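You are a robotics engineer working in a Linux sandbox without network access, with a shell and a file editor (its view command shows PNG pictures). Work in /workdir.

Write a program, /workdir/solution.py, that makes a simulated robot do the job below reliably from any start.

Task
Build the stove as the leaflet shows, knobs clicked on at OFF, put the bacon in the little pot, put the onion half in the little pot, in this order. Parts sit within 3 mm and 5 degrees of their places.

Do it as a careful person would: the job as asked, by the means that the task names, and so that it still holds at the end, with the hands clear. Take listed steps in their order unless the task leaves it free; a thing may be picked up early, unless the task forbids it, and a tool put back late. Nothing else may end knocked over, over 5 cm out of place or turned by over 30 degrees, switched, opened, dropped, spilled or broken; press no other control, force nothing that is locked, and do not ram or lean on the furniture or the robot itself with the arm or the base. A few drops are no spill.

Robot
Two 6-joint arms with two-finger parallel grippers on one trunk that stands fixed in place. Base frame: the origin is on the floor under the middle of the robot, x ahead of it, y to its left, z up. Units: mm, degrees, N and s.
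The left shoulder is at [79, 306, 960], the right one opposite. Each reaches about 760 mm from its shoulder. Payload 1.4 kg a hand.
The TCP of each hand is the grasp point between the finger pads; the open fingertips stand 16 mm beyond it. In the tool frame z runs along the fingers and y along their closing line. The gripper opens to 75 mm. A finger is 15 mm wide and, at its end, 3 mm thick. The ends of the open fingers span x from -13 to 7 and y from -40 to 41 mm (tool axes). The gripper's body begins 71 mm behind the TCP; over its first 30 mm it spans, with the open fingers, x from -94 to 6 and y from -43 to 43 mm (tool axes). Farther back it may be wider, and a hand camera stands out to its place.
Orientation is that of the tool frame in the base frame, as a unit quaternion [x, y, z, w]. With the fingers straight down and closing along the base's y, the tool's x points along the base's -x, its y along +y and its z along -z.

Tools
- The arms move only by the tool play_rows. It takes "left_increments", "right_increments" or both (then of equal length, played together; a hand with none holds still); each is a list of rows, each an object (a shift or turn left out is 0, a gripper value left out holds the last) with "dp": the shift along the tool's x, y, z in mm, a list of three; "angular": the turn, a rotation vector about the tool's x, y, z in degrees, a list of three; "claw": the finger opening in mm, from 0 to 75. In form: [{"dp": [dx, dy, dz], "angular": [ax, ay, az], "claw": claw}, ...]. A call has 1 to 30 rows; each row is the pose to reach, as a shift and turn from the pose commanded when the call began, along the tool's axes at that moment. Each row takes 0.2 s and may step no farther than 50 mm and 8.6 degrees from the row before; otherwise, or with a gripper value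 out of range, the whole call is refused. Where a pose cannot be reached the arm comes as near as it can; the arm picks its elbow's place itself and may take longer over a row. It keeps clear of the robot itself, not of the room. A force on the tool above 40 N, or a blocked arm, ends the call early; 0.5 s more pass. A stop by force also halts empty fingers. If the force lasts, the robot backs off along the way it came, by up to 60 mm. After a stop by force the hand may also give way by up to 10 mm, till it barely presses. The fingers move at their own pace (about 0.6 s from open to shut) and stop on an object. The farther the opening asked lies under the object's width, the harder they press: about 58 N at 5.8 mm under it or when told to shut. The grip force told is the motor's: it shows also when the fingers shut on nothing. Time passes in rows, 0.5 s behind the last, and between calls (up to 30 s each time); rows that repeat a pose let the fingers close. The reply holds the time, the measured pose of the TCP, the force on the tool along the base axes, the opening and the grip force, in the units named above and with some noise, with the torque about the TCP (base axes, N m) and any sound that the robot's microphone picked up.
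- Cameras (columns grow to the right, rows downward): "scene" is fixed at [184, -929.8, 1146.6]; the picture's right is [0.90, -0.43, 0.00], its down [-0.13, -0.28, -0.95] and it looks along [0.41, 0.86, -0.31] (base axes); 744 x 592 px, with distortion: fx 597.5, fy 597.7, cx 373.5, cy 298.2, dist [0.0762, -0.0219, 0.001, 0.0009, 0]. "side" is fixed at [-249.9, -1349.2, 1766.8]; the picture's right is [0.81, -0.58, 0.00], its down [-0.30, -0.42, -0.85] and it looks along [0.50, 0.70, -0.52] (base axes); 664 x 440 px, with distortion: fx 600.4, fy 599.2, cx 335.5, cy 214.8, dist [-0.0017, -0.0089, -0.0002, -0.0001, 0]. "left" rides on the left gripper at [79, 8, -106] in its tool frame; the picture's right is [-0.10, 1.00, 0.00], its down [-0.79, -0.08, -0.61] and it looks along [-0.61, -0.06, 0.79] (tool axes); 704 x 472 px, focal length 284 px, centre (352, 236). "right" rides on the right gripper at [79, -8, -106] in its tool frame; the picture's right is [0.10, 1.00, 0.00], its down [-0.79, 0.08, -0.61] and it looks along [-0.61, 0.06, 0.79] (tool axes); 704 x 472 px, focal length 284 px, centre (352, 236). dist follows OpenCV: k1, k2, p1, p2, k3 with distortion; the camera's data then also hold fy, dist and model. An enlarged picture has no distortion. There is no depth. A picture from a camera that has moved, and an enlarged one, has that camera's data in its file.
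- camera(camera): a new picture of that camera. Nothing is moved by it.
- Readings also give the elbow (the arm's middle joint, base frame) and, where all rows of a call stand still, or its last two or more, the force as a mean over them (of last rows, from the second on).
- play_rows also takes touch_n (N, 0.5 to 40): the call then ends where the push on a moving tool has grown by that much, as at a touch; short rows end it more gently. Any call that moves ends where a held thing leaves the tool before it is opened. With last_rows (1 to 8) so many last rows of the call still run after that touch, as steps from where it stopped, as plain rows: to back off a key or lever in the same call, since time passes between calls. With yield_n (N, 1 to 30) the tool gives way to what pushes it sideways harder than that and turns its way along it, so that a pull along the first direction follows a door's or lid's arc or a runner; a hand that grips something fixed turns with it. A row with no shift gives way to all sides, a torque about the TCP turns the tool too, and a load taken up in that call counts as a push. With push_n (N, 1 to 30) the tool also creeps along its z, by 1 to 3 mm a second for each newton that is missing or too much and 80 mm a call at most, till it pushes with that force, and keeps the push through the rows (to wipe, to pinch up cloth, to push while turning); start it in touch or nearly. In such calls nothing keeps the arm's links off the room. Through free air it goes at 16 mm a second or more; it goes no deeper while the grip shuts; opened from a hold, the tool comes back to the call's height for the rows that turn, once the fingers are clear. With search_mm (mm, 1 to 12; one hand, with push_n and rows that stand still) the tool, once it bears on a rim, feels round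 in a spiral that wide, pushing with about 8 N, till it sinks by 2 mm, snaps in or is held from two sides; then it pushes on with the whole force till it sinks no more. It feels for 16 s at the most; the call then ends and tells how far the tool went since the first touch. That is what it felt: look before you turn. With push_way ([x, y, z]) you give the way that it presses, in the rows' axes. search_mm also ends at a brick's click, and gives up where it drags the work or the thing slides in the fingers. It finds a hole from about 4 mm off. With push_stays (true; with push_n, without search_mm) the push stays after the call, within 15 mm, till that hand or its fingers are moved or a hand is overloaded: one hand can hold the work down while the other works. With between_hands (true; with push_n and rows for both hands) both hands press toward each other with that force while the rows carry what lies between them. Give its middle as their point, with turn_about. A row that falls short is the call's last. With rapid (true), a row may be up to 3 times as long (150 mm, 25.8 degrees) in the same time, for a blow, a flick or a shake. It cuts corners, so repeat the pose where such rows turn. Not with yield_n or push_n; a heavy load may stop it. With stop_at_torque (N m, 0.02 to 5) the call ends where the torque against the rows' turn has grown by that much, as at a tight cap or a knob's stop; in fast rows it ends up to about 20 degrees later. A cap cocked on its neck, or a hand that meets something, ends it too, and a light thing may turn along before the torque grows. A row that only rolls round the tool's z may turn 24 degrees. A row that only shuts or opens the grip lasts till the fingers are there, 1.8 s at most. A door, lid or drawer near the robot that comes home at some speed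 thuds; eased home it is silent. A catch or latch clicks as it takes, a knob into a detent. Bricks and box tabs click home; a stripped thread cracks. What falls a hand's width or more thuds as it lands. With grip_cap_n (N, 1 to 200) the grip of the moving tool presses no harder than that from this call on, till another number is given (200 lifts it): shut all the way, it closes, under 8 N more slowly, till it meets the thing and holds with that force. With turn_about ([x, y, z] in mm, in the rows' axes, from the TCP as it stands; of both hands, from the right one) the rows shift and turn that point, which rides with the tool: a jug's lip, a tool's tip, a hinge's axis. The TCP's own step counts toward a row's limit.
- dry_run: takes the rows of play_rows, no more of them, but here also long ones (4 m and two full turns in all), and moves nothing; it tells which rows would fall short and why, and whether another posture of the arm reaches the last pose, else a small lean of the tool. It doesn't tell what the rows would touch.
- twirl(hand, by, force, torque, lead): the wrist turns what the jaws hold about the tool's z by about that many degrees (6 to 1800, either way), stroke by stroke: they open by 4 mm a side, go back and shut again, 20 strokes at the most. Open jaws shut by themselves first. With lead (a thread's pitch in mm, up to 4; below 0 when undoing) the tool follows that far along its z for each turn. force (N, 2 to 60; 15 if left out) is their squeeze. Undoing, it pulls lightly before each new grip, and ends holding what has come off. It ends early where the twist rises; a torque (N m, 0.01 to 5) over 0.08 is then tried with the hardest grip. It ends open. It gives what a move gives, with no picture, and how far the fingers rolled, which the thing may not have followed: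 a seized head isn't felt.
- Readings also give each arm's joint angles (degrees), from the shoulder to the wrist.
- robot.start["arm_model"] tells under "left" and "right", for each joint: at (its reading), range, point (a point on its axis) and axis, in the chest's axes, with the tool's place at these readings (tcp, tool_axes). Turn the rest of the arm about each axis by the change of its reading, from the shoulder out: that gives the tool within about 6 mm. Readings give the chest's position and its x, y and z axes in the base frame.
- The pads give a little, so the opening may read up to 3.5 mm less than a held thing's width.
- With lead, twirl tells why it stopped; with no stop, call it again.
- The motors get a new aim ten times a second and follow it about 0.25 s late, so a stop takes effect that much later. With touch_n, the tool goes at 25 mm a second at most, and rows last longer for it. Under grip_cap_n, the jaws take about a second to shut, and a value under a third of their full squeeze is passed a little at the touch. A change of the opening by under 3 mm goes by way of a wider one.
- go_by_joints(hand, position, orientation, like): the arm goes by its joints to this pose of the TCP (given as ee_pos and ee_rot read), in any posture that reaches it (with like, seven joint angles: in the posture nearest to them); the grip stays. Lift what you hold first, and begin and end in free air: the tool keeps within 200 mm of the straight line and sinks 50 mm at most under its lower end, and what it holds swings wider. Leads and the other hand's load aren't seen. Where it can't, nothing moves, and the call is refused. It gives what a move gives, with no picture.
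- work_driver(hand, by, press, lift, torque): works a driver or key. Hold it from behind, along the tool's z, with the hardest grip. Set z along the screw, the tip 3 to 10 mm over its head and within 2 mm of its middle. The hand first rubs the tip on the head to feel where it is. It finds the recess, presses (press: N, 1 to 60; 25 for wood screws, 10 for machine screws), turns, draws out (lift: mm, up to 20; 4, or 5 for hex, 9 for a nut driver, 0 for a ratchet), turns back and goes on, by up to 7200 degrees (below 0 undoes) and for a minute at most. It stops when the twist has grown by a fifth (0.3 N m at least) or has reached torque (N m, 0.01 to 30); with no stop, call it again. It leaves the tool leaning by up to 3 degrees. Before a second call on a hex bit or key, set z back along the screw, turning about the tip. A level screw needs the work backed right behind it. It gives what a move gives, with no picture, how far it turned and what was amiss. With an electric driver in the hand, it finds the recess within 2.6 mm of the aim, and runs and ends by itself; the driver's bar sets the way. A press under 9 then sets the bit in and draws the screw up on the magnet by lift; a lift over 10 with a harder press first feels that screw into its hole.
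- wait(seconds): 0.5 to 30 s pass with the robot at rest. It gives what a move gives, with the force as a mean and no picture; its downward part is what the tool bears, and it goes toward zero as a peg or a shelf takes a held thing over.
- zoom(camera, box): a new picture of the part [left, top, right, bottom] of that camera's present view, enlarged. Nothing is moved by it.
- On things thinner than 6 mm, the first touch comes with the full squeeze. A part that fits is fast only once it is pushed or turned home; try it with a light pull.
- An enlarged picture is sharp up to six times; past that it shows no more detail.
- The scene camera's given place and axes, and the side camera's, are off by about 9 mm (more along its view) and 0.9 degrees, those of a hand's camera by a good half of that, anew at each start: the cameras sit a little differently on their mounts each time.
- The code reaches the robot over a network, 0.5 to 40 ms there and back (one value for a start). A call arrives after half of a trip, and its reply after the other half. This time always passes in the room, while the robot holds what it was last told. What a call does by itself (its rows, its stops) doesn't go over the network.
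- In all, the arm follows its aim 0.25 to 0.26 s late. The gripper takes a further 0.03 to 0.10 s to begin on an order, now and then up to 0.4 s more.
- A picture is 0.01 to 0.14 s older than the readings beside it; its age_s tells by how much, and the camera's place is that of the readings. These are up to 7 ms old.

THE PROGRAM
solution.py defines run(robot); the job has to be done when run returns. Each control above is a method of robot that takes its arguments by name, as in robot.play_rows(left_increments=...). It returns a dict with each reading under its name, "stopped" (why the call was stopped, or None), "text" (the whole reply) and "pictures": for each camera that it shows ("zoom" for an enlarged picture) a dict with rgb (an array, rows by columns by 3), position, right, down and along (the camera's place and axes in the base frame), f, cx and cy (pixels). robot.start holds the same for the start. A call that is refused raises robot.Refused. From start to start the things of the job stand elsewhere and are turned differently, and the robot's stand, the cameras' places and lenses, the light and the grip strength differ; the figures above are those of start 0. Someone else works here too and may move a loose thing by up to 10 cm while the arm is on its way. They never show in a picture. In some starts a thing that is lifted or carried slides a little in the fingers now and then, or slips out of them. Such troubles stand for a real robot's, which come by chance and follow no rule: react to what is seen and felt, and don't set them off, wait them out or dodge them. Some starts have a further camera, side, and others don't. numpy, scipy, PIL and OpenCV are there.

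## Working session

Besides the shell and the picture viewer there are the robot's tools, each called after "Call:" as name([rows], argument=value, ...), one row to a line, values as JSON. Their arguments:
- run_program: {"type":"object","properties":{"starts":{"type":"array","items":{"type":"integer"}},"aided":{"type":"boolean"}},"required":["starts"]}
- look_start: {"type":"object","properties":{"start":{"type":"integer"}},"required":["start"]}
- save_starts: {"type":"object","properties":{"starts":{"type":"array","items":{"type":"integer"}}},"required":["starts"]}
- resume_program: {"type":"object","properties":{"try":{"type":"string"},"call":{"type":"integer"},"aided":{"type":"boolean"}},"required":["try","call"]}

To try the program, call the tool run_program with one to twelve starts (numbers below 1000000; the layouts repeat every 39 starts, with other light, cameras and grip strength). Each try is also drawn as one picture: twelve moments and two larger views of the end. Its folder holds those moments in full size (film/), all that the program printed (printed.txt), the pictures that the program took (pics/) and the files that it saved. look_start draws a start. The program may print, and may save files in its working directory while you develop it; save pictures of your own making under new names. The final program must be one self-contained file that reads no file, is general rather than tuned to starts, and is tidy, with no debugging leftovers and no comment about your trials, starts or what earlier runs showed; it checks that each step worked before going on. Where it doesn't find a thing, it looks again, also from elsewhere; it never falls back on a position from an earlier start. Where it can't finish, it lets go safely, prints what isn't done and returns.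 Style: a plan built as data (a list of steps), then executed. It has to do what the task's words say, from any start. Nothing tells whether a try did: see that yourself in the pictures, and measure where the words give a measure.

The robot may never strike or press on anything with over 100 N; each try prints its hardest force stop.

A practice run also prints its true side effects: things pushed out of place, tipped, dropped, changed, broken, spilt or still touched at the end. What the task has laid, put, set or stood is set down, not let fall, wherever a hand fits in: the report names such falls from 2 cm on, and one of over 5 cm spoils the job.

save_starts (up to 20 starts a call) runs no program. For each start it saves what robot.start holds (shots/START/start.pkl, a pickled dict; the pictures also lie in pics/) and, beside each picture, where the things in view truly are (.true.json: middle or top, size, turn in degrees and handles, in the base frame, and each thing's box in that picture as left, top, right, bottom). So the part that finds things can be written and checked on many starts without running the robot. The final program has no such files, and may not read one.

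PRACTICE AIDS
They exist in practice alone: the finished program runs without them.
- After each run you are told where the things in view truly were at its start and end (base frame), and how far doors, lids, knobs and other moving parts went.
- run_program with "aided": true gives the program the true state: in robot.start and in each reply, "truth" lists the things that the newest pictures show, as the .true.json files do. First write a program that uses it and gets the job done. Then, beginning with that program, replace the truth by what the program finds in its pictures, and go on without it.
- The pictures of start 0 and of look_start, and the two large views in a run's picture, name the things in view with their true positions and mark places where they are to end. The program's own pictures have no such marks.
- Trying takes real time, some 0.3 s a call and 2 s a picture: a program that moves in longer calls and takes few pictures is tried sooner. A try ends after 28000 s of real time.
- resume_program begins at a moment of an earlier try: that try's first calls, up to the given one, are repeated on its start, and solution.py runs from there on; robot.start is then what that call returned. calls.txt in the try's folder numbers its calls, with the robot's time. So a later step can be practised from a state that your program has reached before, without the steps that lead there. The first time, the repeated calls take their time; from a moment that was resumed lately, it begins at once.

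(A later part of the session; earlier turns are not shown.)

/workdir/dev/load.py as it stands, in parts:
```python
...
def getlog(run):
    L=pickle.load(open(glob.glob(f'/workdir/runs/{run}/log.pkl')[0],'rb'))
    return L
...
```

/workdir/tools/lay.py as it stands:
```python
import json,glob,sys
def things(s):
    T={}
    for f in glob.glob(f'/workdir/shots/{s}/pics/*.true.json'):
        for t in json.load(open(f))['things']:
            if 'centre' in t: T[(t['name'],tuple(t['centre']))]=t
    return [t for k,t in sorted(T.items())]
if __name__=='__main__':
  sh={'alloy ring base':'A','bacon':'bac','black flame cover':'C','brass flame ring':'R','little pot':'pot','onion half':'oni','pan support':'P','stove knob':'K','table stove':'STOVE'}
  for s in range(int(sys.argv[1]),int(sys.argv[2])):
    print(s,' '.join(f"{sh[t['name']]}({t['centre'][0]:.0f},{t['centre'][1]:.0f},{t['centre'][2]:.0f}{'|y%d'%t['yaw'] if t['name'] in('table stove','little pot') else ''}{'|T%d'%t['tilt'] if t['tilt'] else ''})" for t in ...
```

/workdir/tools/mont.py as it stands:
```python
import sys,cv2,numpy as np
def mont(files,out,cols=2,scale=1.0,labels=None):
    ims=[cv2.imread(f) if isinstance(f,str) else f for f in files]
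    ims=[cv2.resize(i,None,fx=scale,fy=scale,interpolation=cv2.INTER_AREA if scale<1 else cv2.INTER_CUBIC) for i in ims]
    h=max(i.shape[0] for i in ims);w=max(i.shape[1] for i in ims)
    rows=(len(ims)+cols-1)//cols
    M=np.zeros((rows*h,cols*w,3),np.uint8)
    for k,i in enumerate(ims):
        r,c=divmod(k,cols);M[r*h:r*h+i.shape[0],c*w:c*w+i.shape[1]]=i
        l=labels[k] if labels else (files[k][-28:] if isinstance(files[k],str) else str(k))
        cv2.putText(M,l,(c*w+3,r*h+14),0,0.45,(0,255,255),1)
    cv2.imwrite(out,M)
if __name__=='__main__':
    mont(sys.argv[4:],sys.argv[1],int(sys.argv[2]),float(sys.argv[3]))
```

```bash
cd /workdir && cat src/25_things.py src/30_vision_core.py src/35_colours.py src/45_gripper.py
```

```text
# ---------------------------------------------------------------- the things of the job

# What the hand has to keep clear of: a rounded rectangle (or only its wall), solid from its top downward.
Block = namedtuple("Block", "frame top half radius wall", defaults=((0.0, 0.0), 0.0, 0.0))

# A way to hold a part: at which azimuths, how wide it is there, how high the fingertips stand on it, and
# where the pads lie along and across the tool's azimuth.
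Way = namedtuple("Way", "azimuths width tips outward aside", defaults=(0.0, 0.0))

# All tool poses round a part and their costs, by azimuth and variant, with each variant's width.
Holds = namedtuple("Holds", "poses costs widths")

# A kind of part. Its frame lies in the middle of its underside, and it looks the same after a turn by
# period (0 if round). Its weight and the squeeze that it bears are in N.
Kind = namedtuple("Kind", "name shape blocks radius height period weight squeeze holds colours")

HOME = np.eye(4)
AZIMUTHS, ALL_ROUND = range(0, 360, 5), range(0, 360, 10)
TILTS = (-27, -19, -10, 0, 8, 16, 22, 28, 33, 37, 41, 44, 47, 50, 53)
STOVE_HEIGHT, STOVE_HALF = 52.0, (165.0, 105.0)
BURNERS, STEMS = ((-82.0, 28.0), (82.0, 28.0)), ((-45.0, -76.0), (45.0, -76.0))
BOARD_HALF, BOARD_HEIGHT, BOARD_WALL = (160.0, 130.0), 9.0, (10.0, 39.0)
POT_FLOOR, POT_FLOOR_RADIUS = 4.0, 55.8
FIRM, GENTLE = 200, 14


def holds(*ways):
    poses, costs, widths = [], [], []
    for way, tilt in itertools.product(ways, TILTS):
        for rank, tip in enumerate(way.tips):
            axes = pointing(0, tilt)
            height = tip + 5.5 * math.cos(math.radians(tilt)) + 6.0 * abs(math.sin(math.radians(tilt)))
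            tool = pose(axes, [way.outward, way.aside, height] - 10.5 * axes[:, 2])
            poses.append([pose(rot_z(azimuth)) @ tool for azimuth in AZIMUTHS])
            costs.append(np.where(np.isin(AZIMUTHS, way.azimuths), 2.0 * rank + ((tilt - 10) / 22) ** 2, np.inf))
            widths.append(way.width)
    return Holds(np.swapaxes(poses, 0, 1), np.transpose(costs), np.array(widths))


def circle(radius, height, count=12):
    angles = (np.arange(count) + 0.5) * 2 * math.pi / count
    return np.c_[radius * np.cos(angles), radius * np.sin(angles), np.full(count, height)]


def rectangle(x, y, height):
    """Points along the sides of a rectangle of these half lengths."""
    marks = np.linspace(-0.85, 0.85, 5)
    return np.array([(a * x, b * y, height) for k in marks for end in (-1, 1) for a, b in ((k, end), (end, k))])


def stove_shape():
    shape = Shape(5).box((-165, 165), (-104.8, 104.8), (-45, 0), radius=4, crease=0, foot=False)
    for x, y in BURNERS:
        shape.lathe([(0, 0, -1), (54.9, 0, 0.5), (54.9, 3.6, 0.3), (53.1, 4.9, 0), (0, 4.9, -1)], (x, y, 0), 3)
        shape.lathe([(0, 4.9, -1), (9.9, 4.9, 0), (9.9, 17, 0.5), (7.2, 19.2, 1), (0, 19.2, -1)], (x, y, 0), 1.5)
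    for x, y in STEMS:
        shape.lathe([(0, 0, -1), (7.9, 0, 1), (7.9, 3, 1), (2.9, 3, -1), (2.9, 14.9, 0), (2, 16, 0), (0, 16, -1)],
                    (x, y, 0), 1.5)
    return shape


def board_shape():
    (x, y), (thickness, height) = BOARD_HALF, BOARD_WALL
    return Shape(6).box((-x, x), (-y, y), (0, BOARD_HEIGHT)).box((x - thickness, x), (-y, y), (0, height), foot=False)


def knob_kind():
    shape = Shape(1.5).lathe([(0, 0, -1), (15.9, 0, 1), (15.9, 13.3, 0.5), (14.6, 15.7, 0.5), (0, 15.7, -1)])
    shape.box((-4.1, 4.1), (-15.2, 15.2), (13.7, 26.6), radius=1.2, crease=0.2, foot=False)
    pointer = [(-1.5, 2, 26.6), (1.5, 2, 26.6), (1.5, 14.3, 26.6), (-1.5, 14.3, 26.6)]
    for i in range(4):
        shape.line(pointer[i - 1], pointer[i], UP, UP, crease=2, spacing=1)
    return Kind("knob", shape, [Block(HOME, 27, radius=16)], 16, 27, 360, 0.2, FIRM, holds(Way(ALL_ROUND, 32, (4, 7))),
                [(circle(10, 13), "black brown"), (circle(27, 12), "not black")])


def base_kind():
    shape = Shape(2).lathe([(10.5, 0, -1), (29, 0, 0.5), (29, 11.15, 1), (16.35, 11.15, 0.7), (16.35, 16.1, 1),
                            (15, 18.2, 1), (10.5, 18.2, 1)])
    return Kind("alloy base", shape, [Block(HOME, 11, radius=28.5), Block(HOME, 18, radius=16.2)], 28.5, 18, 0, 0.6, FIRM,
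                holds(Way(ALL_ROUND, 57, (3, 5))), [(circle(22, 11), "grey white"), (circle(39, 9), "not grey white")])


def ring_kind():
    shape = Shape(2).lathe([(17.3, 0, 0.5), (26.1, 0, 0.5), (26.1, 10.5, 0.5), (25.65, 11.25, 0.5), (18.15, 11.25, 1),
                            (17.3, 10.1, 1)])
    return Kind("brass ring", shape, [Block(HOME, 12, radius=25.5)], 25.5, 12, 0, 0.8, FIRM,
                holds(Way(ALL_ROUND, 51, (3, 5))), [(circle(21, 9), "brass"), (circle(36, 8), "not brass")])


def cover_kind():
    shape = Shape(2).lathe([(0, 0, -1), (15, 0, 0), (15, 5.1, -1), (27.8, 5.1, 1), (27.8, 12.5, 0.5), (0, 14, -1)])
    return Kind("black cover", shape, [Block(HOME, 14, radius=28)], 28, 14, 0, 1.0, FIRM,
                holds(Way(ALL_ROUND, 56, (3, 5))), [(circle(21, 12), "black grey"), (circle(39, 10), "not black grey")])


def support_kind():
    shape, blocks = Shape(3).lathe([(56.3, 0, 0), (63.5, 0, 0), (63.5, 6.1, 0.2), (56.3, 6.1, 0.2)]), []
    diagonals = (45, 135, 225, 315)
    for angle in diagonals:
        upright = pose(rot_z(angle) @ rot_x(90))
        shape.prism([(56.8, 6.1), (62.8, 6.1), (62.8, 49.1), (56.8, 49.1)], -3.3, 3.3, upright, 0.5, 0)
        shape.prism([(31.2, 42.3), (57.8, 33.4), (57.8, 49.1), (31.2, 49.1)], -3.3, 3.3, upright, 0.5, 0)
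        blocks.append(Block(pose(rot_z(angle)) @ shift(46.4), 50, (15.6, 3.2)))
    blocks.append(Block(HOME, 7, radius=59.1, wall=3.4))
    return Kind("pan support", shape, blocks, 62.5, 50, 90, 2.0, FIRM,
                holds(Way(diagonals, 6.4, (31,), outward=-53), Way(diagonals, 6.4, (31,), outward=50)),
                [(circle(59, 4, 24), "black brown"), (circle(74, 4), "not black"), (circle(42, 4), "not black")])


def pot_kind():
    shape = Shape(2).lathe([(0, 0, -1), (55.7, 0, 0), (59.7, 8.9, 0), (61, 51, -1), (62, 51.5, 0), (62, 53.5, 0),
                            (61, 54, 0), (58.4, 53, 1.5), (56.7, 4, -1), (0, 4, -1)], spacing=4)
    blocks = [Block(HOME, 55, radius=59, wall=2.2), Block(HOME, POT_FLOOR, radius=59)]
    for angle in (0, 180):
        shape.box((56, 78), (-17.5, 17.5), (40.6, 49), frame=pose(rot_z(angle)), radius=2, crease=0)
        blocks.append(Block(pose(rot_z(angle)) @ shift(69), 49.3, (9, 17.4)))
    off_handles = [azimuth for azimuth in AZIMUTHS if abs(wrap(azimuth, 180)) <= 50]
    return Kind("little pot", shape, blocks, 61, 55, 180, 5.5, FIRM,
                holds(*[Way(off_handles, 3.5, (38,), aside=aside) for aside in (-59.3, 59.3)]),
                [(circle(46, 54), "cream board grey"), (circle(59, 25, 24), "red")])


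def bacon_kind(lying):
    """The piece of bacon, lying as this rotation turns it."""
    x, y, height = np.abs(lying @ [38, 30, 27])
    shape = Shape(1.5)
    for layer in ((-13.2, 0.0), (0.0, 7.3), (7.3, 13.2)):
        shape.box((-18.6, 18.6), (-14.7, 14.7), layer, frame=pose(lying, UP * height / 2), radius=1.0, crease=0.4)
    tips = (height / 2 - 5, height - 11)
    return Kind("bacon", shape, [Block(HOME, height, (x / 2, y / 2))], math.hypot(x, y) / 2, height,
                180 if lying[2, 2] > 0.5 else 360, 0.3, GENTLE, holds(Way((0, 180), y, tips), Way((90, 270), x, tips)),
                [(circle(10, 22), "brown red black grey"), (circle(36, 14), "not brown red black grey")])


def onion_kind():
    dome = [(22 * math.cos(a), 4.5 + 23.7 * math.sin(a), 0) for a in np.radians(range(0, 90, 12))]
    shape = Shape(2).lathe([(0, 0, -1), (21, 0, 1), *dome, (3.5, 28.2, 1), (0, 28.2, -1)])
    return Kind("onion half", shape, [Block(HOME, 28, radius=22)], 22, 28, 0, 0.3, GENTLE,
                holds(Way(ALL_ROUND, 44, (2.5, 4.5))),
                [(circle(13, 15), "white cream grey"), (circle(33, 12), "not white cream grey")])


STOVE, BOARD = stove_shape(), board_shape()
STOVE_BLOCKS = [Block(HOME, 0, STOVE_HALF)] + [
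    Block(shift(*at), top, radius=radius) for places, tiers in ((BURNERS, ((55, 5), (10, 19))), (STEMS, ((8, 3), (4, 16))))
    for at in places for radius, top in tiers]
STOVE_COLOURS = [(rectangle(150, 92, 0), "white grey"), (rectangle(200, 140, 0), "not white")] + [
    (circle(38, 5, 6) + [*at, 0], "not board table") for at in BURNERS]
BOARD_BLOCKS = [Block(HOME, BOARD_HEIGHT, BOARD_HALF),
                Block(shift(BOARD_HALF[0] - BOARD_WALL[0] / 2), BOARD_WALL[1], (BOARD_WALL[0] / 2, BOARD_HALF[1]))]
BOARD_COLOURS = [(np.array([(x, y, BOARD_HEIGHT) for x in xs for y in ys]), colours) for xs, ys, colours in (
    (range(-140, 140, 30), range(-120, 121, 30), "board"), ((-150,), range(-120, 121, 15), "board"),
    ((-173,), range(-120, 121, 15), "table"), (range(-150, 140, 20), (-142, 142), "not board"))]
KNOB, BASE, RING, COVER, SUPPORT, POT, ONION = (
    make() for make in (knob_kind, base_kind, ring_kind, cover_kind, support_kind, pot_kind, onion_kind))
BACON, BACON_ON_SIDE, BACON_ON_END = (bacon_kind(lying) for lying in (np.eye(3), rot_x(90), rot_y(90)))

# The parts on the table, each with its ways of lying and its number, the easiest to tell first.
PARTS = (((POT,), 1), ((RING,), 2), ((SUPPORT,), 2), ((BASE,), 2), ((COVER,), 2), ((KNOB,), 2), ((ONION,), 1),
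         ((BACON, BACON_ON_SIDE, BACON_ON_END), 1))


# ---------------------------------------------------------------- fitting shapes to pictures

class View:
    """A picture with its camera. frame is the camera's pose: x right, y down, z along the view."""

    def __init__(self, picture, frame=None, blind=None):
        self.rgb = np.ascontiguousarray(picture["rgb"])
        self.f, self.centre = picture["f"], np.array([picture["cx"], picture["cy"]])
        if picture.get("dist") is not None:
            lens = np.array([[self.f, 0, picture["cx"]], [0, picture.get("fy", self.f), picture["cy"]], [0, 0, 1]])
            ideal = np.array([[self.f, 0, picture["cx"]], [0, self.f, picture["cy"]], [0, 0, 1]])
            self.rgb = cv2.undistort(self.rgb, lens, np.asarray(picture["dist"], float), None, ideal)
        self.frame = camera_frame(picture) if frame is None else frame
        self.size = np.array(self.rgb.shape[1::-1])
        self.blind = np.zeros(self.rgb.shape[:2], np.uint8) if blind is None else blind
        self.tones = np.log(self.rgb.astype(np.float32) + DARKNESS) @ TONE_AXES
        self.blurred, self.colours = {}, None

    def pixels(self, points):
        """Pixels of points that are given in the camera's own axes."""
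        return points[..., :2] / np.maximum(points[..., 2:], 1.0) * self.f + self.centre - HALF_PIXEL

    def project(self, points):
        return self.pixels(carry(inverse(self.frame), points))

    def rays(self, pixels):
        flat = (np.asarray(pixels, float) - self.centre + HALF_PIXEL) / self.f
        return np.concatenate([flat, np.ones_like(flat[..., :1])], -1) @ self.frame[:3, :3].T

    def on_level(self, pixels, height):
        rays = self.rays(pixels)
        return self.frame[:3, 3] + rays * (height - self.frame[2, 3]) / np.minimum(rays[..., 2:], -1e-3)

    def shows(self, pixels, margin=2):
        inside = ((pixels >= margin) & (pixels <= self.size - 1 - margin)).all(-1)
        whole = np.clip(np.round(pixels), 0, self.size - 1).astype(int)
        return inside & (self.blind[whole[..., 1], whole[..., 0]] == 0)

    def smooth(self, sigma):
        sigma = round(2 * sigma) / 2
        if sigma not in self.blurred:
            self.blurred[sigma] = cv2.GaussianBlur(self.rgb.astype(np.float32) + DARKNESS, (0, 0), max(sigma, 0.5))
        return self.blurred[sigma]

    def contour(self, bodies, others=()):
        """The visible edges of bodies, a list of (shape, pose), in the base frame."""
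        eye, rows = self.frame[:3, 3], []
        for i, (shape, frame) in enumerate(bodies):
            part = shape.contour(carry(inverse(frame), eye))
            part[:, :9] = (part[:, :9].reshape(-1, 3) @ frame[:3, :3].T).reshape(-1, 9)
            part[:, :3] += frame[:3, 3]
            local = carry(inverse(self.frame), part[:, :3])
            part = part[(local[:, 2] > 20) & self.shows(self.pixels(local))]
            for other, place in [*bodies[:i], *bodies[i + 1:], *others]:
                back = inverse(place)
                part = part[~other.hides(carry(back, part[:, :3]), carry(back, eye))]
            rows.append(part)
        return np.vstack(rows)

    def edge_geometry(self, rows):
        """For contour rows: pixels, unit normals there, and pixels along the normal for each mm of shift."""
        local = carry(inverse(self.frame), rows[:, :3])
        sheet = np.cross(local, rows[:, 3:6] @ self.frame[:3, :3])
        sheet /= np.maximum(np.linalg.norm(sheet[:, :2], axis=1, keepdims=True), 1e-9)
        rate = (sheet * self.f / local[:, 2:]) @ self.frame[:3, :3].T
        flip = np.where((rate * rows[:, 6:9]).sum(1, keepdims=True) < 0, -1.0, 1.0)
        return self.pixels(local), sheet[:, :2] * flip, rate * flip

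    def edge_strength(self, pixels, normals, step, count):
        """How much the picture changes across the normals, at count steps to either side."""
        line = pixels[:, None] + normals[:, None] * step * np.arange(-count - 1, count + 2)[:, None]
        aside = normals[:, None, ::-1] * [1, -1] * step * 1.5
        image = self.smooth(0.7 * step)
        samples = [cv2.remap(image, (line + k * aside).astype(np.float32), None, cv2.INTER_LINEAR,
                             borderMode=cv2.BORDER_REPLICATE) for k in (-1, 0, 1)]
        mean = sum(samples) / 3
        level = 0.75 * maximum_filter(mean, (1, 9, 1))[:, 1:-1]
        across = np.linalg.norm((mean[:, 2:] - mean[:, :-2]) / level @ TONE_AXES, axis=2)
        along = np.linalg.norm((samples[2] - samples[0])[:, 1:-1] / level @ TONE_AXES, axis=2) / 1.5
        return np.maximum(across - along, 0) * self.shows(line[:, 1:-1], 1)

    def edge_peaks(self, pixels, normals, step, count):
        """Offsets (px) of the edges near each sample, and how far each is to be believed (0 to 1)."""
        g = self.edge_strength(pixels, normals, step, count + 2)
        left, mid, right = g[:, 1:-3], g[:, 2:-2], g[:, 3:-1]
        peak = (mid > left) & (mid >= right) & (left > 0) & (right > 0)
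        fine = np.clip(0.5 * (left - right) / np.minimum(left - 2 * mid + right, -1e-6), -0.5, 0.5)
        sharp = np.maximum(mid - 0.6 * np.minimum(g[:, :-4], g[:, 4:]), 0)
        belief = peak * sharp ** 2 / (sharp ** 2 + FAINT_EDGE ** 2) * (0.6 + 0.4 * np.minimum(sharp / 0.4, 1))
        return (np.arange(-count, count + 1) + fine) * step, belief


TONE_AXES = np.array([[0.58, 1.2, 0.7], [0.58, 0.0, -1.4], [0.58, -1.2, 0.7]], np.float32)
DARKNESS, FAINT_EDGE = 14, 0.045
HALF_PIXEL = 0.5


def camera_frame(picture):
    axes = np.array([picture["right"], picture["down"], picture["along"]]).T
    return pose(Rotation.from_matrix(axes).as_matrix(), picture["position"])


def spread(mm, degrees):
    """Covariance of a step from its standard deviations (numbers, or one for each axis)."""
    return np.diag(np.r_[np.broadcast_to(mm, 3), np.broadcast_to(degrees, 3)] ** 2.0)


Fit = namedtuple("Fit", "frame score count covariance")


def refine(views, bodies, frame, prior, others=(), reach=3.0, start=None):
    """Move a group of bodies, given as (shape, pose in the group), from frame onto the edges in the views.

    prior is the covariance of the step from frame; reach (mm) is how far off the edges may lie.
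    """
    current = frame if start is None else start
    stiffness = np.linalg.inv(prior)
    widths = [reach * 0.5 ** k for k in range(8) if reach * 0.5 ** k > 0.3] + [0.25]
    for width in widths:
        placed = [(shape, current @ inner) for shape, inner in bodies]
        found = []
        for view in views:
            rows = view.contour(placed, others)
            if len(rows) < 8:
                continue
            pixels, normals, rate = view.edge_geometry(rows)
            scale = np.median(np.linalg.norm(rate, axis=1))
            sigma = max(width * scale, 0.7)
            step = max(1.0, min(sigma / 2, 0.5 * scale))
            offsets, belief = view.edge_peaks(pixels, normals, step, int(3 * sigma / step) + 2)
            jacobian = np.c_[rate, np.radians(np.cross(rows[:, :3] - current[:3, 3], rate))]
            found.append((jacobian / sigma, offsets / sigma, belief, rows[:, 9]))
        if not found:
            return Fit(frame, 0.0, 0, prior)
        gone, step = difference(current, frame), np.zeros(6)
        for _ in range(6):
            normal, pull, matched = stiffness.copy(), -stiffness @ gone, 0.0
            for jacobian, offsets, belief, weights in found:
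                near = belief * np.exp(-0.5 * (offsets - (jacobian @ step)[:, None]) ** 2)
                total = near.sum(1)
                trust = weights * total / (total + 0.25) * SAMPLE_WORTH
                normal += (jacobian.T * trust) @ jacobian
                pull += jacobian.T @ (trust * (near * offsets).sum(1) / (total + 1e-9))
                matched += weights @ near.max(1)
            step = np.linalg.solve(normal, pull)
        current = nudged(current, step)
    count = sum(weights.sum() for *_, weights in found)
    return Fit(current, matched / count, count, np.linalg.inv(normal))


SAMPLE_WORTH = 0.5


def slide(view, bodies, frames, reach, others=(), grain=1.0, keep=3):
    """Try each of the frames at all shifts across the view within reach (mm); give the best as (score, frame)."""
    middle = carry(inverse(view.frame), frames[0][:3, 3])
    scale = view.f / max(middle[2], 40.0)
    cell = max(1.0, grain * scale)
    size = np.round(view.size / cell).astype(int)
    small = cv2.GaussianBlur(cv2.resize(view.tones, tuple(size), interpolation=cv2.INTER_AREA), (0, 0), 0.6)
    gx, gy = (cv2.Sobel(small, cv2.CV_32F, *d, scale=0.25) for d in ((1, 0), (0, 1)))
    xx, yy, xy = (gx * gx).sum(2), (gy * gy).sum(2), (gx * gy).sum(2)
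    seen = cv2.resize((view.blind == 0).astype(np.float32), tuple(size), interpolation=cv2.INTER_AREA) > 0.99
    field = np.dstack([xx - yy, 2 * xy]) * (seen / (xx + yy + 0.15 ** 2))[..., None]
    far = int(reach * scale / cell) + 1
    field = cv2.copyMakeBorder(field.astype(np.float32), far, far, far, far, cv2.BORDER_CONSTANT)
    windows = np.lib.stride_tricks.sliding_window_view(field, (2 * far + 1, 2 * far + 1), (0, 1))
    grid = np.mgrid[-far:far + 1, -far:far + 1]
    penalty = 0.06 * (grid ** 2).sum(0) / far ** 2
    results = []
    for frame in frames:
        rows = view.contour([(shape, frame @ inner) for shape, inner in bodies], others)
        if len(rows) < 8:
            continue
        pixels, normals, _ = view.edge_geometry(rows)
        col, row = np.clip((pixels + 0.5) * size / view.size, 0, size - 1).astype(int).T
        wanted = np.c_[normals[:, 0] ** 2 - normals[:, 1] ** 2, 2 * normals[:, 0] * normals[:, 1]] * rows[:, 9:]
        scores = np.tensordot(wanted.astype(np.float32), windows[row, col], 2) / (rows[:, 9].sum() + 10) - penalty
        tops = np.argwhere(scores >= cv2.dilate(scores, np.ones((5, 5))))
        for top in sorted(tops, key=lambda t: -scores[tuple(t)])[:keep]:
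            local = carry(inverse(view.frame), frame[:3, 3])
            moved = local + np.r_[(top[::-1] - far) * cell * local[2] / view.f, 0]
            results.append((scores[tuple(top)], pose(frame[:3, :3], carry(view.frame, moved))))
    return sorted(results, key=lambda result: -result[0])[:keep]


# ---------------------------------------------------------------- telling things by their colours

# Tones (brightness, warmth, pinkness) less those of the wood round about, with their spreads.
COLOURS = {
    "board": ((0.1, -0.02, -0.014), (0.35, 0.11, 0.018)),
    "table": ((-0.1, 0.02, 0.014), (0.35, 0.11, 0.018)),
    "black": ((-1.25, -0.45, 0.065), (0.4, 0.12, 0.03)),
    "grey": ((-0.1, -0.4, 0.045), (0.35, 0.1, 0.03)),
    "white": ((0.8, -0.42, 0.04), (0.3, 0.1, 0.035)),
    "cream": ((0.2, -0.2, -0.03), (0.4, 0.08, 0.025)),
    "brass": ((-0.45, 0.52, -0.22), (0.45, 0.2, 0.07)),
    "red": ((-0.6, 0.2, 0.25), (0.45, 0.2, 0.09)),
    "brown": ((-1.0, -0.2, 0.125), (0.35, 0.11, 0.03)),
}
PLAIN_WOOD, WOOD_SPREAD = np.float32([8.5, 0.5, -0.09]), np.float32([0.7, 0.085, 0.035])


def colour_maps(view):
    """For each colour, how surely each pixel has it, whatever the light and the camera's cast."""
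    if view.colours is None:
        tones = cv2.GaussianBlur(view.tones, (0, 0), 1)
        small, wood = tones[::8, ::8], PLAIN_WOOD.copy()
        wood[1] = np.clip(np.percentile(small[..., 1], 88), 0.35, 0.75)
        for _ in range(3):
            share = np.exp(-0.5 * (((small - wood) / WOOD_SPREAD) ** 2).sum(2, keepdims=True)) + 1e-9
            wood = (small * share).sum((0, 1)) / share.sum()
        near = cv2.GaussianBlur(np.dstack([small * share, share]), (0, 0), view.f / 45) + 0.02 * np.r_[wood, 1]
        tones = tones - cv2.resize((near[..., :3] / near[..., 3:]).astype(np.float32), tuple(view.size))
        odds = {name: (1 + (((tones - np.float32(mean)) / np.float32(width)) ** 2).sum(2) / 8) ** -6
                for name, (mean, width) in COLOURS.items()}
        total = sum(odds.values()) + 0.002
        view.colours = {name: value / total for name, value in odds.items()}
    return view.colours


def colour_match(views, probes, origins, yaws):
    """How well the views bear out a thing, from 0 to 1, by yaw and by the rows and columns of its origins.

    probes lists (points, colours); colours that begin with "not" are to be absent.
    """
    match = np.ones((len(yaws), *origins.shape[:2]))
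    for points, colours in probes:
        sums = np.zeros((*match.shape, 2))
        for view in views:
            free = np.float32(view.blind == 0)
            share = sum(colour_maps(view)[name] for name in colours.split() if name != "not")
            image = np.dstack([free * (1 - share if colours.startswith("not") else share), free])
            local = carry(inverse(view.frame), origins).astype(np.float32)[:, :, None]
            nearness = np.minimum((300 / np.linalg.norm(local, axis=3)) ** 3, 1.5)
            for total, yaw in zip(sums, yaws):
                pixels = view.pixels(local + np.float32(points @ rot_z(yaw).T @ view.frame[:3, :3]))
                samples = cv2.remap(image, np.float32(pixels).reshape(len(origins), -1, 2), None, cv2.INTER_NEAREST)
                total += samples.reshape(pixels.shape).mean(2) * nearness
        match *= (sums[..., 0] + 0.003) / (sums[..., 1] + 0.03)
    return match


def floor_grid(low, high, step):
    """Points of a grid between two corners, as rows by columns by (x, y)."""
    return np.dstack(np.meshgrid(*[np.arange(a, b, step) for a, b in zip(low, high)], indexing="ij"))


def likely_places(views, probes, origins, yaws, keep):
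    """The best few (match, pose) for a thing, from a grid of origins (rows by columns by 3) and some turns."""
    matches = colour_match(views, probes, origins, yaws)
    tops = np.argwhere(matches >= maximum_filter(matches, (3, 7, 7), mode=("wrap", "nearest", "nearest")))
    tops = tops[np.argsort(-matches[tuple(tops.T)])[:keep]]
    return [(matches[k, i, j], pose(rot_z(yaws[k]), origins[i, j])) for k, i, j in tops]


# ---------------------------------------------------------------- the gripper

# A finger's corners in the tool frame, with y counted from its pad.
FINGER_FRONT = np.array([(6, 0, 14.1), (6, 2.6, 14.1), (5.6, 7.6, -11.9), (6.6, 23.5, -52.9)])
FINGER_BACK = np.array([(-6.8, 0, 14.1), (-43.5, 1.7, -28.2), (-95, 0, -53)])
OPEN = 75.0


def on_finger(points, width, side):
    return (np.asarray(points, float) + [0, width / 2, 0]) * [1, side, 1]


def finger_edges(width):
    """The edges of both fingers that the hand's camera sees."""
    shape, facing = Shape(1.5), (1, 0, -1)
    for side in (-1, 1):
        corners = on_finger(np.vstack([FINGER_BACK[1::-1], FINGER_FRONT]), width, side)
        for i in range(5):
            shape.line(corners[i], corners[i + 1], facing, facing, spacing=0.7 if i == 2 else None)
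    return shape


def gripper_mask(view, tool, width):
    """The pixels that the hand itself covers."""
    hulls = [[(x, y, z) for x, z in ((8, -61), (8, -100), (-95, -72), (-95, -100)) for y in (-62, 62)]]
    for side in (-1, 1):
        waist = [FINGER_FRONT[2], (6, 0, -12), (-30, 0, -12)]
        hulls.append(on_finger([*FINGER_FRONT[:2], FINGER_BACK[0], *waist], width, side))
        hulls.append(on_finger([*waist, FINGER_FRONT[3], (6, 0, -62), (6, 23, -72), *FINGER_BACK[1:], (-95, 0, -62)],
                               width, side))
    mask = np.ones(view.rgb.shape[:2], np.uint8)
    for hull in hulls:
        pixels = np.clip(view.project(carry(tool, hull)), -20000, 20000).astype(np.int32)
        cv2.fillConvexPoly(mask, cv2.convexHull(pixels), 0)
    return (cv2.distanceTransform(mask, cv2.DIST_L2, 3) < view.f / 90 + 1).astype(np.uint8)


def camera_mount(picture, nominal, width):
    """The camera's true pose in the tool frame, from where the open fingers show in its picture."""
    view, fingers = View(picture, nominal), [(finger_edges(width), HOME)]
    depths = [pose(None, nominal[:3, 2] * depth) for depth in range(-12, 13, 3)]
    fits = [refine([view], fingers, HOME, spread(5, 0.4), reach=1.5, start=frame)
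            for _, frame in slide(view, fingers, depths, 14, grain=0.5, keep=4)]
    best = max(fits, key=lambda fit: fit.score)
    return best.score, inverse(best.frame) @ nominal


def hand_points(width):
    """Rows of point (tool frame) and padding that stand for the hand with its camera."""
    rows = []
    for side, z in itertools.product((-1, 1), (16, 12, 8, *range(3, -54, -7))):
        thickness = np.interp(-z, -FINGER_FRONT[1:, 2], FINGER_FRONT[1:, 1])
        back = np.interp(-z, (-16, 28, 41, 53), (-6.8, -43.5, -62, -95))
        section = [(x, thickness, z) for x in np.linspace(6, back, 1 + math.ceil((6 - back) / 14))]
        rows += [(*point, 0.0) for point in on_finger([*section, (6, 0, z), (back, 0, z)], width, side)]
    rows += [(x, y, -66, 6) for x in (2, -44, -90) for y in range(-56, 57, 16)]
    rows += [(x, 0, -113, 12) for x in (20, 40, 60)]
    rows += [(87 + x, y, -111 + z, 6) for x, z in ((-16, -2), (16, 2), (2, -16), (-2, 16)) for y in (-19, 0, 19)]
    return np.array(rows + [(-44, 0, z, 40) for z in (-110, -166, -240)] + [(-95, 0, -180, 45)])
```

```bash
cd /workdir && cat src/20_shapes_core.py dev/debug.py dev/load.py dev/t_survey.py dev/t_fits.py tools/dbg.sh tools/build.py
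```

```text
# ---------------------------------------------------------------- shapes

class Shape:
    """A rigid thing in its own frame: the edges that a camera sees, and the solids that hide them.

    An edge sample is a row of: point, tangent, the normals of its two faces, the radius by which it
    is rounded, its weight as an outline and its weight as a crease.
    """

    def __init__(self, spacing):
        self.spacing = spacing
        self.edges = np.zeros((0, 15))
        self.cones = []
        self.solids = []

    def add_edges(self, *columns):
        count = len(columns[0])
        parts = [np.broadcast_to(c, (count, 3)) for c in columns[:4]]
        parts += [np.full((count, 1), float(c)) for c in columns[4:]]
        self.edges = np.vstack([self.edges, np.hstack(parts)])

    def line(self, a, b, normal, other, radius=0.0, crease=1.0, spacing=None):
        a, b = np.asarray(a, float), np.asarray(b, float)
        count = max(1, round(length(b - a) / (spacing or self.spacing)))
        points = a + (np.arange(count)[:, None] + 0.5) / count * (b - a)
        self.add_edges(points, unit(b - a), normal, other, radius, 1.0, crease)

    def lathe(self, profile, at=(0, 0, 0), spacing=None):
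        """A solid of revolution. Its profile is a closed loop of (radius, height, crease weight) that runs
        outward along the underside, up the outside and inward over the top."""
        at, spacing = np.asarray(at, float), spacing or self.spacing
        loop = np.array(profile, float)
        along = np.roll(loop[:, :2], -1, 0) - loop[:, :2]
        normals = unit(along[:, ::-1] * [1, -1])
        for i, (radius, height, crease) in enumerate(loop):
            if radius > 0 and crease >= 0:
                count = 4 * max(3, round(radius * math.pi / 2 / spacing))
                angle = (np.arange(count) + 0.5) * 2 * math.pi / count
                out = np.c_[np.cos(angle), np.sin(angle), np.zeros(count)]
                faces = [n[0] * out + n[1] * UP for n in (normals[i - 1], normals[i])]
                self.add_edges(at + radius * out + height * UP, np.cross(UP, out), *faces, 0.0, 1.0, crease)
            if normals[i, 0] > 0.3 and length(along[i]) > 0.6 * spacing:
                self.cones.append((at, loop[i, :2], along[i], normals[i], round(length(along[i]) / spacing)))
        low, size = loop[:, 1].min(), np.array([loop[:, 0].max(), np.ptp(loop[:, 1])])
        mask = np.zeros((int(size[1] * 4) + 5, int(size[0] * 4) + 3), np.uint8)
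        cv2.fillPoly(mask, [np.round((loop[:, :2] - [0, low - 0.5]) * 4).astype(np.int32)], 1)
        inside = cv2.distanceTransform(mask, cv2.DIST_L2, 3) > 2.2

        def hides(points, eye):
            rays = unit(eye - points)
            middle, reach = at + (low + size[1] / 2) * UP, math.hypot(size[0], size[1] / 2)
            nearest = ((middle - points) * rays).sum(1)
            half = reach ** 2 - ((middle - points) ** 2).sum(1) + nearest ** 2
            hit = np.flatnonzero((half > 0) & (nearest + reach > 0))
            half = np.sqrt(half[hit])
            first, last = np.maximum(nearest[hit] - half, 0.8), np.maximum(nearest[hit] + half, 0.8)
            steps = first[:, None] + (last - first)[:, None] * np.linspace(0, 1, 48) ** 1.3
            probe = points[hit, None] + rays[hit, None] * steps[..., None] - at
            col = np.minimum(np.hypot(probe[..., 0], probe[..., 1]) * 4 + 0.5, mask.shape[1] - 1)
            row = np.clip((probe[..., 2] - low + 0.5) * 4 + 0.5, 0, mask.shape[0] - 1)
            hidden = np.zeros(len(points), bool)
            hidden[hit] = inside[row.astype(int), col.astype(int)].any(1)
            return hidden

        self.solids.append(hides)
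        return self

    def prism(self, outline, low, high, frame=np.eye(4), radius=0.0, crease=1.0, foot=True):
        """A convex outline (counter-clockwise, in the frame's x and y) drawn out from low to high."""
        outline = np.array(outline, float)
        sides = unit((np.roll(outline, -1, 0) - outline)[:, ::-1] * [1, -1])
        before = np.roll(sides, 1, 0)
        core = outline - radius * (sides + before) / (1 + (sides * before).sum(1, keepdims=True))
        rotation = frame[:3, :3]
        normals, axis = np.c_[sides, np.zeros(len(sides))] @ rotation.T, rotation[:, 2]
        bottom, top = (carry(frame, np.c_[core, np.full(len(core), z)]) for z in (low + radius, high - radius))
        for i in range(len(core)):
            self.line(bottom[i], top[i], normals[i - 1], normals[i], radius, crease)
            self.line(top[i - 1], top[i], normals[i - 1], axis, radius, crease)
            if foot:
                self.line(bottom[i - 1], bottom[i], normals[i - 1], -axis, radius, crease)
        planes = np.vstack([normals, axis, -axis])
        offsets = (planes * np.vstack([top, top[0], bottom[0]])).sum(1) + 0.6 * radius - 0.3
        self.solids.append(convex_solid(planes, offsets))
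        return self

    def box(self, x, y, z, **more):
        return self.prism([(x[0], y[0]), (x[1], y[0]), (x[1], y[1]), (x[0], y[1])], *z, **more)

    def hides(self, points, eye):
        hidden = np.zeros(len(points), bool)
        for solid in self.solids:
            hidden |= solid(points, eye)
        return hidden

    def contour(self, eye):
        """Points, tangents and weights of the edges in sight from the eye, and for outlines the way out."""
        e = self.edges
        sight = unit(eye - e[:, :3])
        first, second = (e[:, 6:9] * sight).sum(1) > 0, (e[:, 9:12] * sight).sum(1) > 0
        between = unit(e[:, 6:9] + e[:, 9:12])
        across = unit(np.cross(e[:, 3:6], sight))
        across *= np.sign((across * between).sum(1, keepdims=True))
        outline = (first != second)[:, None]
        weights = np.where(first != second, e[:, 13], e[:, 14] * (first & second))
        rows = [np.c_[e[:, :3] + e[:, 12:13] * np.where(outline, across, between), e[:, 3:6], across * outline, weights]]
        for at, start, along, normal, count in self.cones:
            x, y, z = eye - at
            cosine = (start[0] - normal[1] * (z - start[1]) / normal[0]) / max(math.hypot(x, y), 1e-6)
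            if abs(cosine) < 1:
                steps = start + (np.arange(count)[:, None] + 0.5) / count * along
                for side in (-1, 1):
                    angle = math.atan2(y, x) + side * math.acos(cosine)
                    basis = np.array([[math.cos(angle), math.sin(angle), 0], UP])
                    rest = np.r_[unit(along) @ basis, normal @ basis, 1.0]
                    rows.append(np.c_[at + steps @ basis, np.tile(rest, (count, 1))])
        rows = np.vstack(rows)
        rows = rows[rows[:, 9] > 0]
        return rows[~self.hides(rows[:, :3], eye)]


def convex_solid(planes, offsets):
    """The test whether the solid planes @ p <= offsets lies between points and an eye."""
    def hides(points, eye):
        room = offsets - points @ planes.T
        rate = (eye - points) @ planes.T
        meet = room / np.where(np.abs(rate) < 1e-9, 1e-9, rate)
        enters = np.where(rate < 0, meet, 0.0).max(1).clip(0)
        leaves = np.where(rate >= 0, meet, 1.0).min(1).clip(None, 1)
        return enters < leaves
    return hides


import pickle,time
np.set_printoptions(precision=2,suppress=True,linewidth=200)
DBG=dict(follow=[],looks=[],notes=[])
def debug_follow(arm,motors,ways,path,push):
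    DBG['follow'].append(dict(h=arm.hand,want=motors,ways=ways,got=arm.motors.copy(),order=arm.order.copy(),path=np.array(path),held=arm.held.kind.name if arm.held else None,grip=arm.grip,push=push,trim=arm.trim.copy(),clock=arm.reply['clock'],force=arm.reply[arm.hand+'_wrist_force']))
def debug_look(arm,view,picture):
    view.index=len(DBG['looks'])
    DBG['looks'].append(dict(h=arm.hand,pic={k:(v if k!='rgb' else cv2.imencode('.png',v)[1]) for k,v in picture.items()},angles=view.angles,frame=view.frame.copy(),width=arm.width,mount=arm.mount,tool=arm.tool))
def debug_save(robot,**more):
    pickle.dump(dict({k:v for k,v in DBG.items() if k!='file'},start=robot.start,**more),open('log.pkl','wb'))
def debug_note(*what):
    def fmt(x):
        if isinstance(x,(float,np.floating)): return '%.2f'%x
        if isinstance(x,(list,tuple)): return '('+' '.join(fmt(y) for y in x)+')'
        return str(x)
    line=' '.join(fmt(x) for x in what); DBG['notes'].append(line)
    if DBG.get('echo'): print(line)
    if DBG.get('file'): DBG['file'].write(line+'\n'); DBG['file'].flush()
def debug_play(arm,reply):
    extra=[l for l in reply['text'].splitlines() if not l.startswith(('clock','left_','right_','chest ','left joints','right joints'))]
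    if reply['stopped'] or extra: debug_note('   REPLY',reply['stopped'],extra,[k for k in reply if not k.startswith(('clock','left','right','chest ','text','stopped','pictures','truth'))])
def debug_start(robot):
    DBG['file']=open('dbg.txt','w'); DBG['t0']=time.time(); DBG['fits']=[]; return Spy(robot)
def debug_fit(what,view,kind,fit,expected,others,axes=None):
    d=difference(fit.frame,expected)
    if axes is not None: d=np.kron(np.eye(2),axes[:3,:3]).T@d
    debug_note('  ',what,'#%d'%view.index,kind.name,fit.score,int(fit.count),d,'lean',lean_of(fit.frame),'z',fit.frame[2,3])
    if 'fits' in DBG: DBG['fits'].append(dict(what=what,i=view.index,kind=KINDS_BY_NAME(kind),frame=fit.frame,expected=expected,view=view.frame.copy(),score=fit.score,others=[(SHAPE_INDEX(s),f) for s,f in others]))
ALLK=[KNOB,BASE,RING,COVER,SUPPORT,POT,ONION,BACON,BACON_ON_SIDE,BACON_ON_END]
def KINDS_BY_NAME(kind): return [k is kind for k in ALLK].index(True)
def SHAPE_INDEX(shape): return ([k.shape is shape for k in ALLK]+[shape is STOVE,True]).index(True)
class Spy:
    def __init__(s,robot): s.r=robot; s.start=robot.start; s.Refused=robot.Refused; DBG['calls']=[]
    def __getattr__(s,name):
        def call(**kw):
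            rep=getattr(s.r,name)(**kw); DBG['calls'].append((name,kw,{k:v for k,v in rep.items() if k!='pictures'})); return rep
        return call
import glob,sys,pickle,time
sys.path[:0]=['/workdir/tools','/workdir/dev']
for _f in sorted(glob.glob('/workdir/src/*.py')):
    exec(compile(open(_f).read(),_f,'exec'))
np.set_printoptions(precision=2,suppress=True,linewidth=200)
from mont import mont
def draw(view,bodies,others=(),img=None,col=(0,255,0),k=1,r=1):
    im=cv2.resize(view.rgb[...,::-1],None,fx=k,fy=k,interpolation=cv2.INTER_CUBIC) if img is None else img
    rows=view.contour(bodies,others)
    for p in view.project(rows[:,:3]): cv2.circle(im,tuple(np.round(((p+.5)*k-.5)*16).astype(int)),int(16*r),col,-1,cv2.LINE_AA,4)
    return im
def crop(view,im,frame,rad,k=1,out=460):
    c=carry(inverse(view.frame),frame[:3,3]); p=view.pixels(c)*k; s=rad*view.f/c[2]*k
    M=np.array([[out/2/s,0,out/2-p[0]*out/2/s],[0,out/2/s,out/2-p[1]*out/2/s]])
    return cv2.warpAffine(im,M,(out,out),flags=cv2.INTER_AREA if s>out/2 else cv2.INTER_CUBIC)
exec(open('/workdir/dev/debug.py').read())
def getlog(run):
    L=pickle.load(open(glob.glob(f'/workdir/runs/{run}/log.pkl')[0],'rb'))
    return L
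def logview(L,i):
    l=L['looks'][i]; p=dict(l['pic'],rgb=cv2.imdecode(l['pic']['rgb'],1)); v=View(p,l['frame']); v.blind=gripper_mask(v,l['frame']@inverse(l['mount']),l['width']); v.angles=l['angles']; v.index=i; v.l=l; return v
class FakeRobot:
    def __init__(s,start): s.start=start
NAMES={'alloy ring base':BASE,'bacon':BACON,'black flame cover':COVER,'brass flame ring':RING,'little pot':POT,'onion half':ONION,'pan support':SUPPORT,'stove knob':KNOB}
def truth(s):
    from lay import things
    return things(s%39)
def survey_views(s,calibrated=True):
    L=getlog(f'009_start{s}'); cal=Calibration(); arms={h:Arm(FakeRobot(L['start']),h,cal) for h in SIDES}
    if calibrated:
        cal.state=L['state'].copy(); cal.covariance=L['cov'].copy(); cal.errors(1)[3]=0; cal.errors(-1)[3]=0
    V=[]
    for i,l in enumerate(L['looks']):
        v=logview(L,i); v.arm=arms[l['h']]; v.arm.place(v); V.append(v)
    return cal,arms,V
exec(open('/workdir/dev/load.py').read())
def fresh(run):
    L=getlog(run); cal=Calibration(); arms={h:Arm(FakeRobot(L['start']),h,cal) for h in SIDES}; V=[]
    for i,l in enumerate(L['looks'][:14]):
        v=logview(L,i); v.arm=arms[l['h']]; v.arm.place(v); V.append(v)
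    return L,cal,arms,V
if __name__=='__main__':
  for run in sys.argv[1:]:
    L,cal,arms,V=fresh(run); ims=[]
    print(run,[(a.mount_score,difference(a.mount,a.nominal_mount)) for a in arms.values()])
    for v in V[:7]:
        f=find_stove(v); print(v.index,'%.2f'%f.score,int(f.count),f.frame[:3,3],turn_of(f.frame[:3,:3]),None if f.covariance is None else np.sqrt(np.diag(f.covariance)))
        ims.append(cv2.resize(draw(v,[(STOVE,f.frame)]),(560,376),interpolation=cv2.INTER_AREA))
    cv2.imwrite('view/f.png',np.vstack([np.hstack(ims[k:k+2]) for k in (0,2)]))
"""usage: t_fits.py run idx... : overlay of logged fits by view index"""
exec(open('/workdir/dev/load.py').read())
L=getlog(sys.argv[1]); ims=[]
SH=[k.shape for k in ALLK]+[STOVE,BOARD]
for a in sys.argv[2:]:
    whole=a.endswith('w'); i=int(a.rstrip('w'))
    v=logview(L,i); fs=[f for f in L['fits'] if f['i']==i]
    if not fs: ims.append(v.rgb[...,::-1].copy()); continue
    f=fs[-1]; v.frame=f['view']; k=ALLK[f['kind']]; K=1 if whole else 3
    im=draw(v,[(k.shape,f['frame'])],[(SH[j],fr) for j,fr in f['others']],k=K,r=.7 if whole else 1.2)
    im=im if whole else crop(v,im,f['frame']@shift(z=k.height/2),k.radius+25,k=K,out=420)
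    cv2.putText(im,'%d %s %.2f'%(i,f['what'],f['score']),(4,16),0,.55,(0,0,255),2); ims.append(im)
h=max(i.shape[0] for i in ims); w=max(i.shape[1] for i in ims); cols=max(1,min(len(ims),1420//w))
out=np.zeros((h*-(-len(ims)//cols),w*cols,3),np.uint8)
for n,i in enumerate(ims): out[n//cols*h:n//cols*h+i.shape[0],n%cols*w:n%cols*w+i.shape[1]]=i
cv2.imwrite('/workdir/view/f.png',out)
#!/bin/bash
# dbg.sh RUN from-regex [n]
sed 's/  */ /g; s/\[ /[/g' /workdir/runs/$1/dbg.txt | awk -v p="$2" '$0~p{f=1} f' | head -${3:-40} | cut -c1-${4:-170}
import glob,sys
final='final' in sys.argv
extra=[a for a in sys.argv[1:] if a.endswith('.py')]
text=''.join(open(f).read() for f in sorted(glob.glob('/workdir/src/*.py')))
if final: text=''.join(l for l in text.splitlines(True) if not l.rstrip().endswith('#DBG')).rstrip()+'\n'
else: text+='\n\n'+open('/workdir/dev/debug.py').read()+''.join('\n\n'+open(f).read() for f in extra)
open('/workdir/solution.py','w').write(text); compile(text,'solution.py','exec'); print(len(text.splitlines()),'lines')
```

```bash
cd /workdir && ls runs | tr '\n' ' '; cat dev/x_survey.py; ls; cat > dev/t_j3.py <<'E'
exec(open('/workdir/dev/load.py').read())
for run in sys.argv[1:]:
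    L=getlog(run); F=L['follow']
    mins=np.array([f['path'][:,2].min() for f in F]); ends=np.array([f['path'][-1,2] for f in F])
    print(run,len(F),'min<50:',(mins<50).sum(),'min<40:',(mins<40).sum(),'end<50',(ends<50).sum(),'end<40',(ends<40).sum(), 'looks J3<50',[(i,int(l['angles'][2])) for i,l in enumerate(L['looks']) if l['angles'][2]<50])
E
export OMP_NUM_THREADS=1 OPENBLAS_NUM_THREADS=1; python dev/t_j3.py 017_start4 017_start9 017_start12 017_start13 017_start0 017_start2; python tools/lay.py 0 3
```

```text
002_start0 003_start0 004_start0 004_start2 005_start9 006_start9 007_start14 008_start12 008_start13 008_start14 009_start0 009_start1 009_start2 009_start3 009_start4 009_start5 009_start6 009_start7 009_start8 009_start9 010_start0 010_start6 011_start12 011_start9 012_start12 013_start12 014_start12 015_start12 015_start4 015_start9 016_start0 017_start0 017_start12 017_start13 017_start2 017_start4 017_start9 018_start0 019_start0 020_start0 def stance(arm,az,rad,z,tilt,twist=0):
    az*=arm.side
    return arm.nearly(pose(pointing(az+twist*arm.side,tilt),shoulder(arm.side)*[1,1,0]+rot_z(az)@[rad,0,z]))
def run(robot):
    cal=Calibration(); arms=[Arm(robot,h,cal) for h in SIDES]
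    t=[t for t in robot.start['truth'] if t['name']=='table stove']
    if not t: print('no stove in truth'); return
    t=t[0]; cal.put_stove(pose(rot_z(t['yaw']),(*t['centre'][:2],792)))
    def sight(arm):
        v=arm.look(); D=cal.doubt(v); sd=np.sqrt(np.diag(D)); S=cal.stove; B=[(STOVE,HOME)]
        if len(v.contour([(STOVE,S)]))<80: print('  few'); return
        P=spread(np.minimum(3*sd[:3]+1,20),np.minimum(3*sd[3:]+.5,5))
        f=max((refine([v],B,S,P,reach=6 if sd[0]>3 else 3,start=x[1]) for x in slide(v,B,[S],min(45,4*sd[:3].max()+6),grain=2,keep=4)),key=lambda f:f.score)
        print(arm.hand,'score %.2f n %d'%(f.score,f.count),difference(f.frame,S),sd)
        if f.score>.45: cal.absorb(v,f)
    for arm in arms: arm.anchor(stance(arm,40,260,1010,0))
    for arm in arms:
        for st in [(30,340,1000,5),(0,340,1030,15),(0,235,1010,0),(-35,330,1010,5),(-50,400,1030,15)]:
            arm.glide(([stance(arm,*st)],45),rest=2); sight(arm)
        to=cal.stove[:3,3]-shoulder(arm.side); az=heading(to); d=np.hypot(*to[:2])
        for tw,tilt,back,z in [(35,10,50,910),(-35,25,110,900)]:
            arm.glide(([stance(arm,az*arm.side-tw/5,min(d-back,520),z,tilt,tw)],45),rest=2); sight(arm)
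        arm.glide(([stance(arm,0,300,1000,0),stance(arm,40,260,1010,0)],45))
    print(cal.state[:4],t['centre'],t['yaw']); print(cal.errors(1),cal.errors(-1))
    debug_save(robot,state=cal.state,cov=cal.covariance)
dev
pics
runs
shots
solution.py
src
start0
tools
view
017_start4 172 min<50: 43 min<40: 29 end<50 21 end<40 11 looks J3<50 [(4, 32), (5, 49), (11, 24), (12, 26), (14, 33), (24, 48), (25, 43), (40, 42), (49, 25), (51, 47), (52, 27), (56, 38), (57, 26)]
017_start9 145 min<50: 36 min<40: 24 end<50 13 end<40 7 looks J3<50 [(11, 24), (12, 26), (20, 48), (34, 38), (40, 48), (43, 49), (49, 27), (52, 25), (54, 44), (55, 26)]
017_start12 177 min<50: 35 min<40: 24 end<50 15 end<40 11 looks J3<50 [(11, 22), (12, 26), (44, 40), (47, 22), (48, 22), (49, 46), (51, 35), (52, 33), (57, 25), (59, 29), (60, 27)]
017_start13 174 min<50: 27 min<40: 20 end<50 11 end<40 8 looks J3<50 [(11, 25), (12, 27), (14, 48), (40, 49), (49, 24), (50, 27), (55, 31), (56, 26)]
017_start0 140 min<50: 28 min<40: 23 end<50 12 end<40 11 looks J3<50 [(4, 28), (5, 34), (11, 24), (12, 33), (22, 23), (27, 32), (41, 31), (52, 31), (57, 33), (58, 39), (59, 26)]
017_start2 75 min<50: 24 min<40: 17 end<50 13 end<40 5 looks J3<50 [(11, 26), (12, 27), (24, 48), (25, 43), (29, 44), (31, 49), (32, 43), (38, 49), (39, 42), (45, 48), (46, 43), (52, 38), (53, 38)]
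0 A(466,210,749) A(485,305,758) bac(417,-318,758|T14) C(498,-145,756) C(605,-153,756) R(456,82,746) R(465,-63,746) pot(693,-379,776|y139|T10) oni(541,-363,763) P(478,448,774) P(670,448,774) K(449,-246,762) K(525,-262,762) STOVE(632,75,775|y-88)
1 A(326,353,755|T13) A(373,138,749) bac(351,-269,762) C(562,-98,756) C(616,-178,756) R(360,16,746) R(580,355,755) pot(573,-289,777|y-2) oni(441,-330,760|T20) P(364,513,774) P(552,474,774) K(318,-197,753) K(482,-164,762) STOVE(535,125,775|y-90)
2 A(285,405,758) A(377,405,758) bac(258,-317,753) C(235,-198,755|T27) C(462,-48,756) R(237,158,746) R(513,398,755) pot(468,-188,777|y-90) oni(350,-266,763) P(282,549,774) P(470,548,774) K(232,-117,760|T32) K(343,-128,762) STOVE(418,173,775|y93)
```

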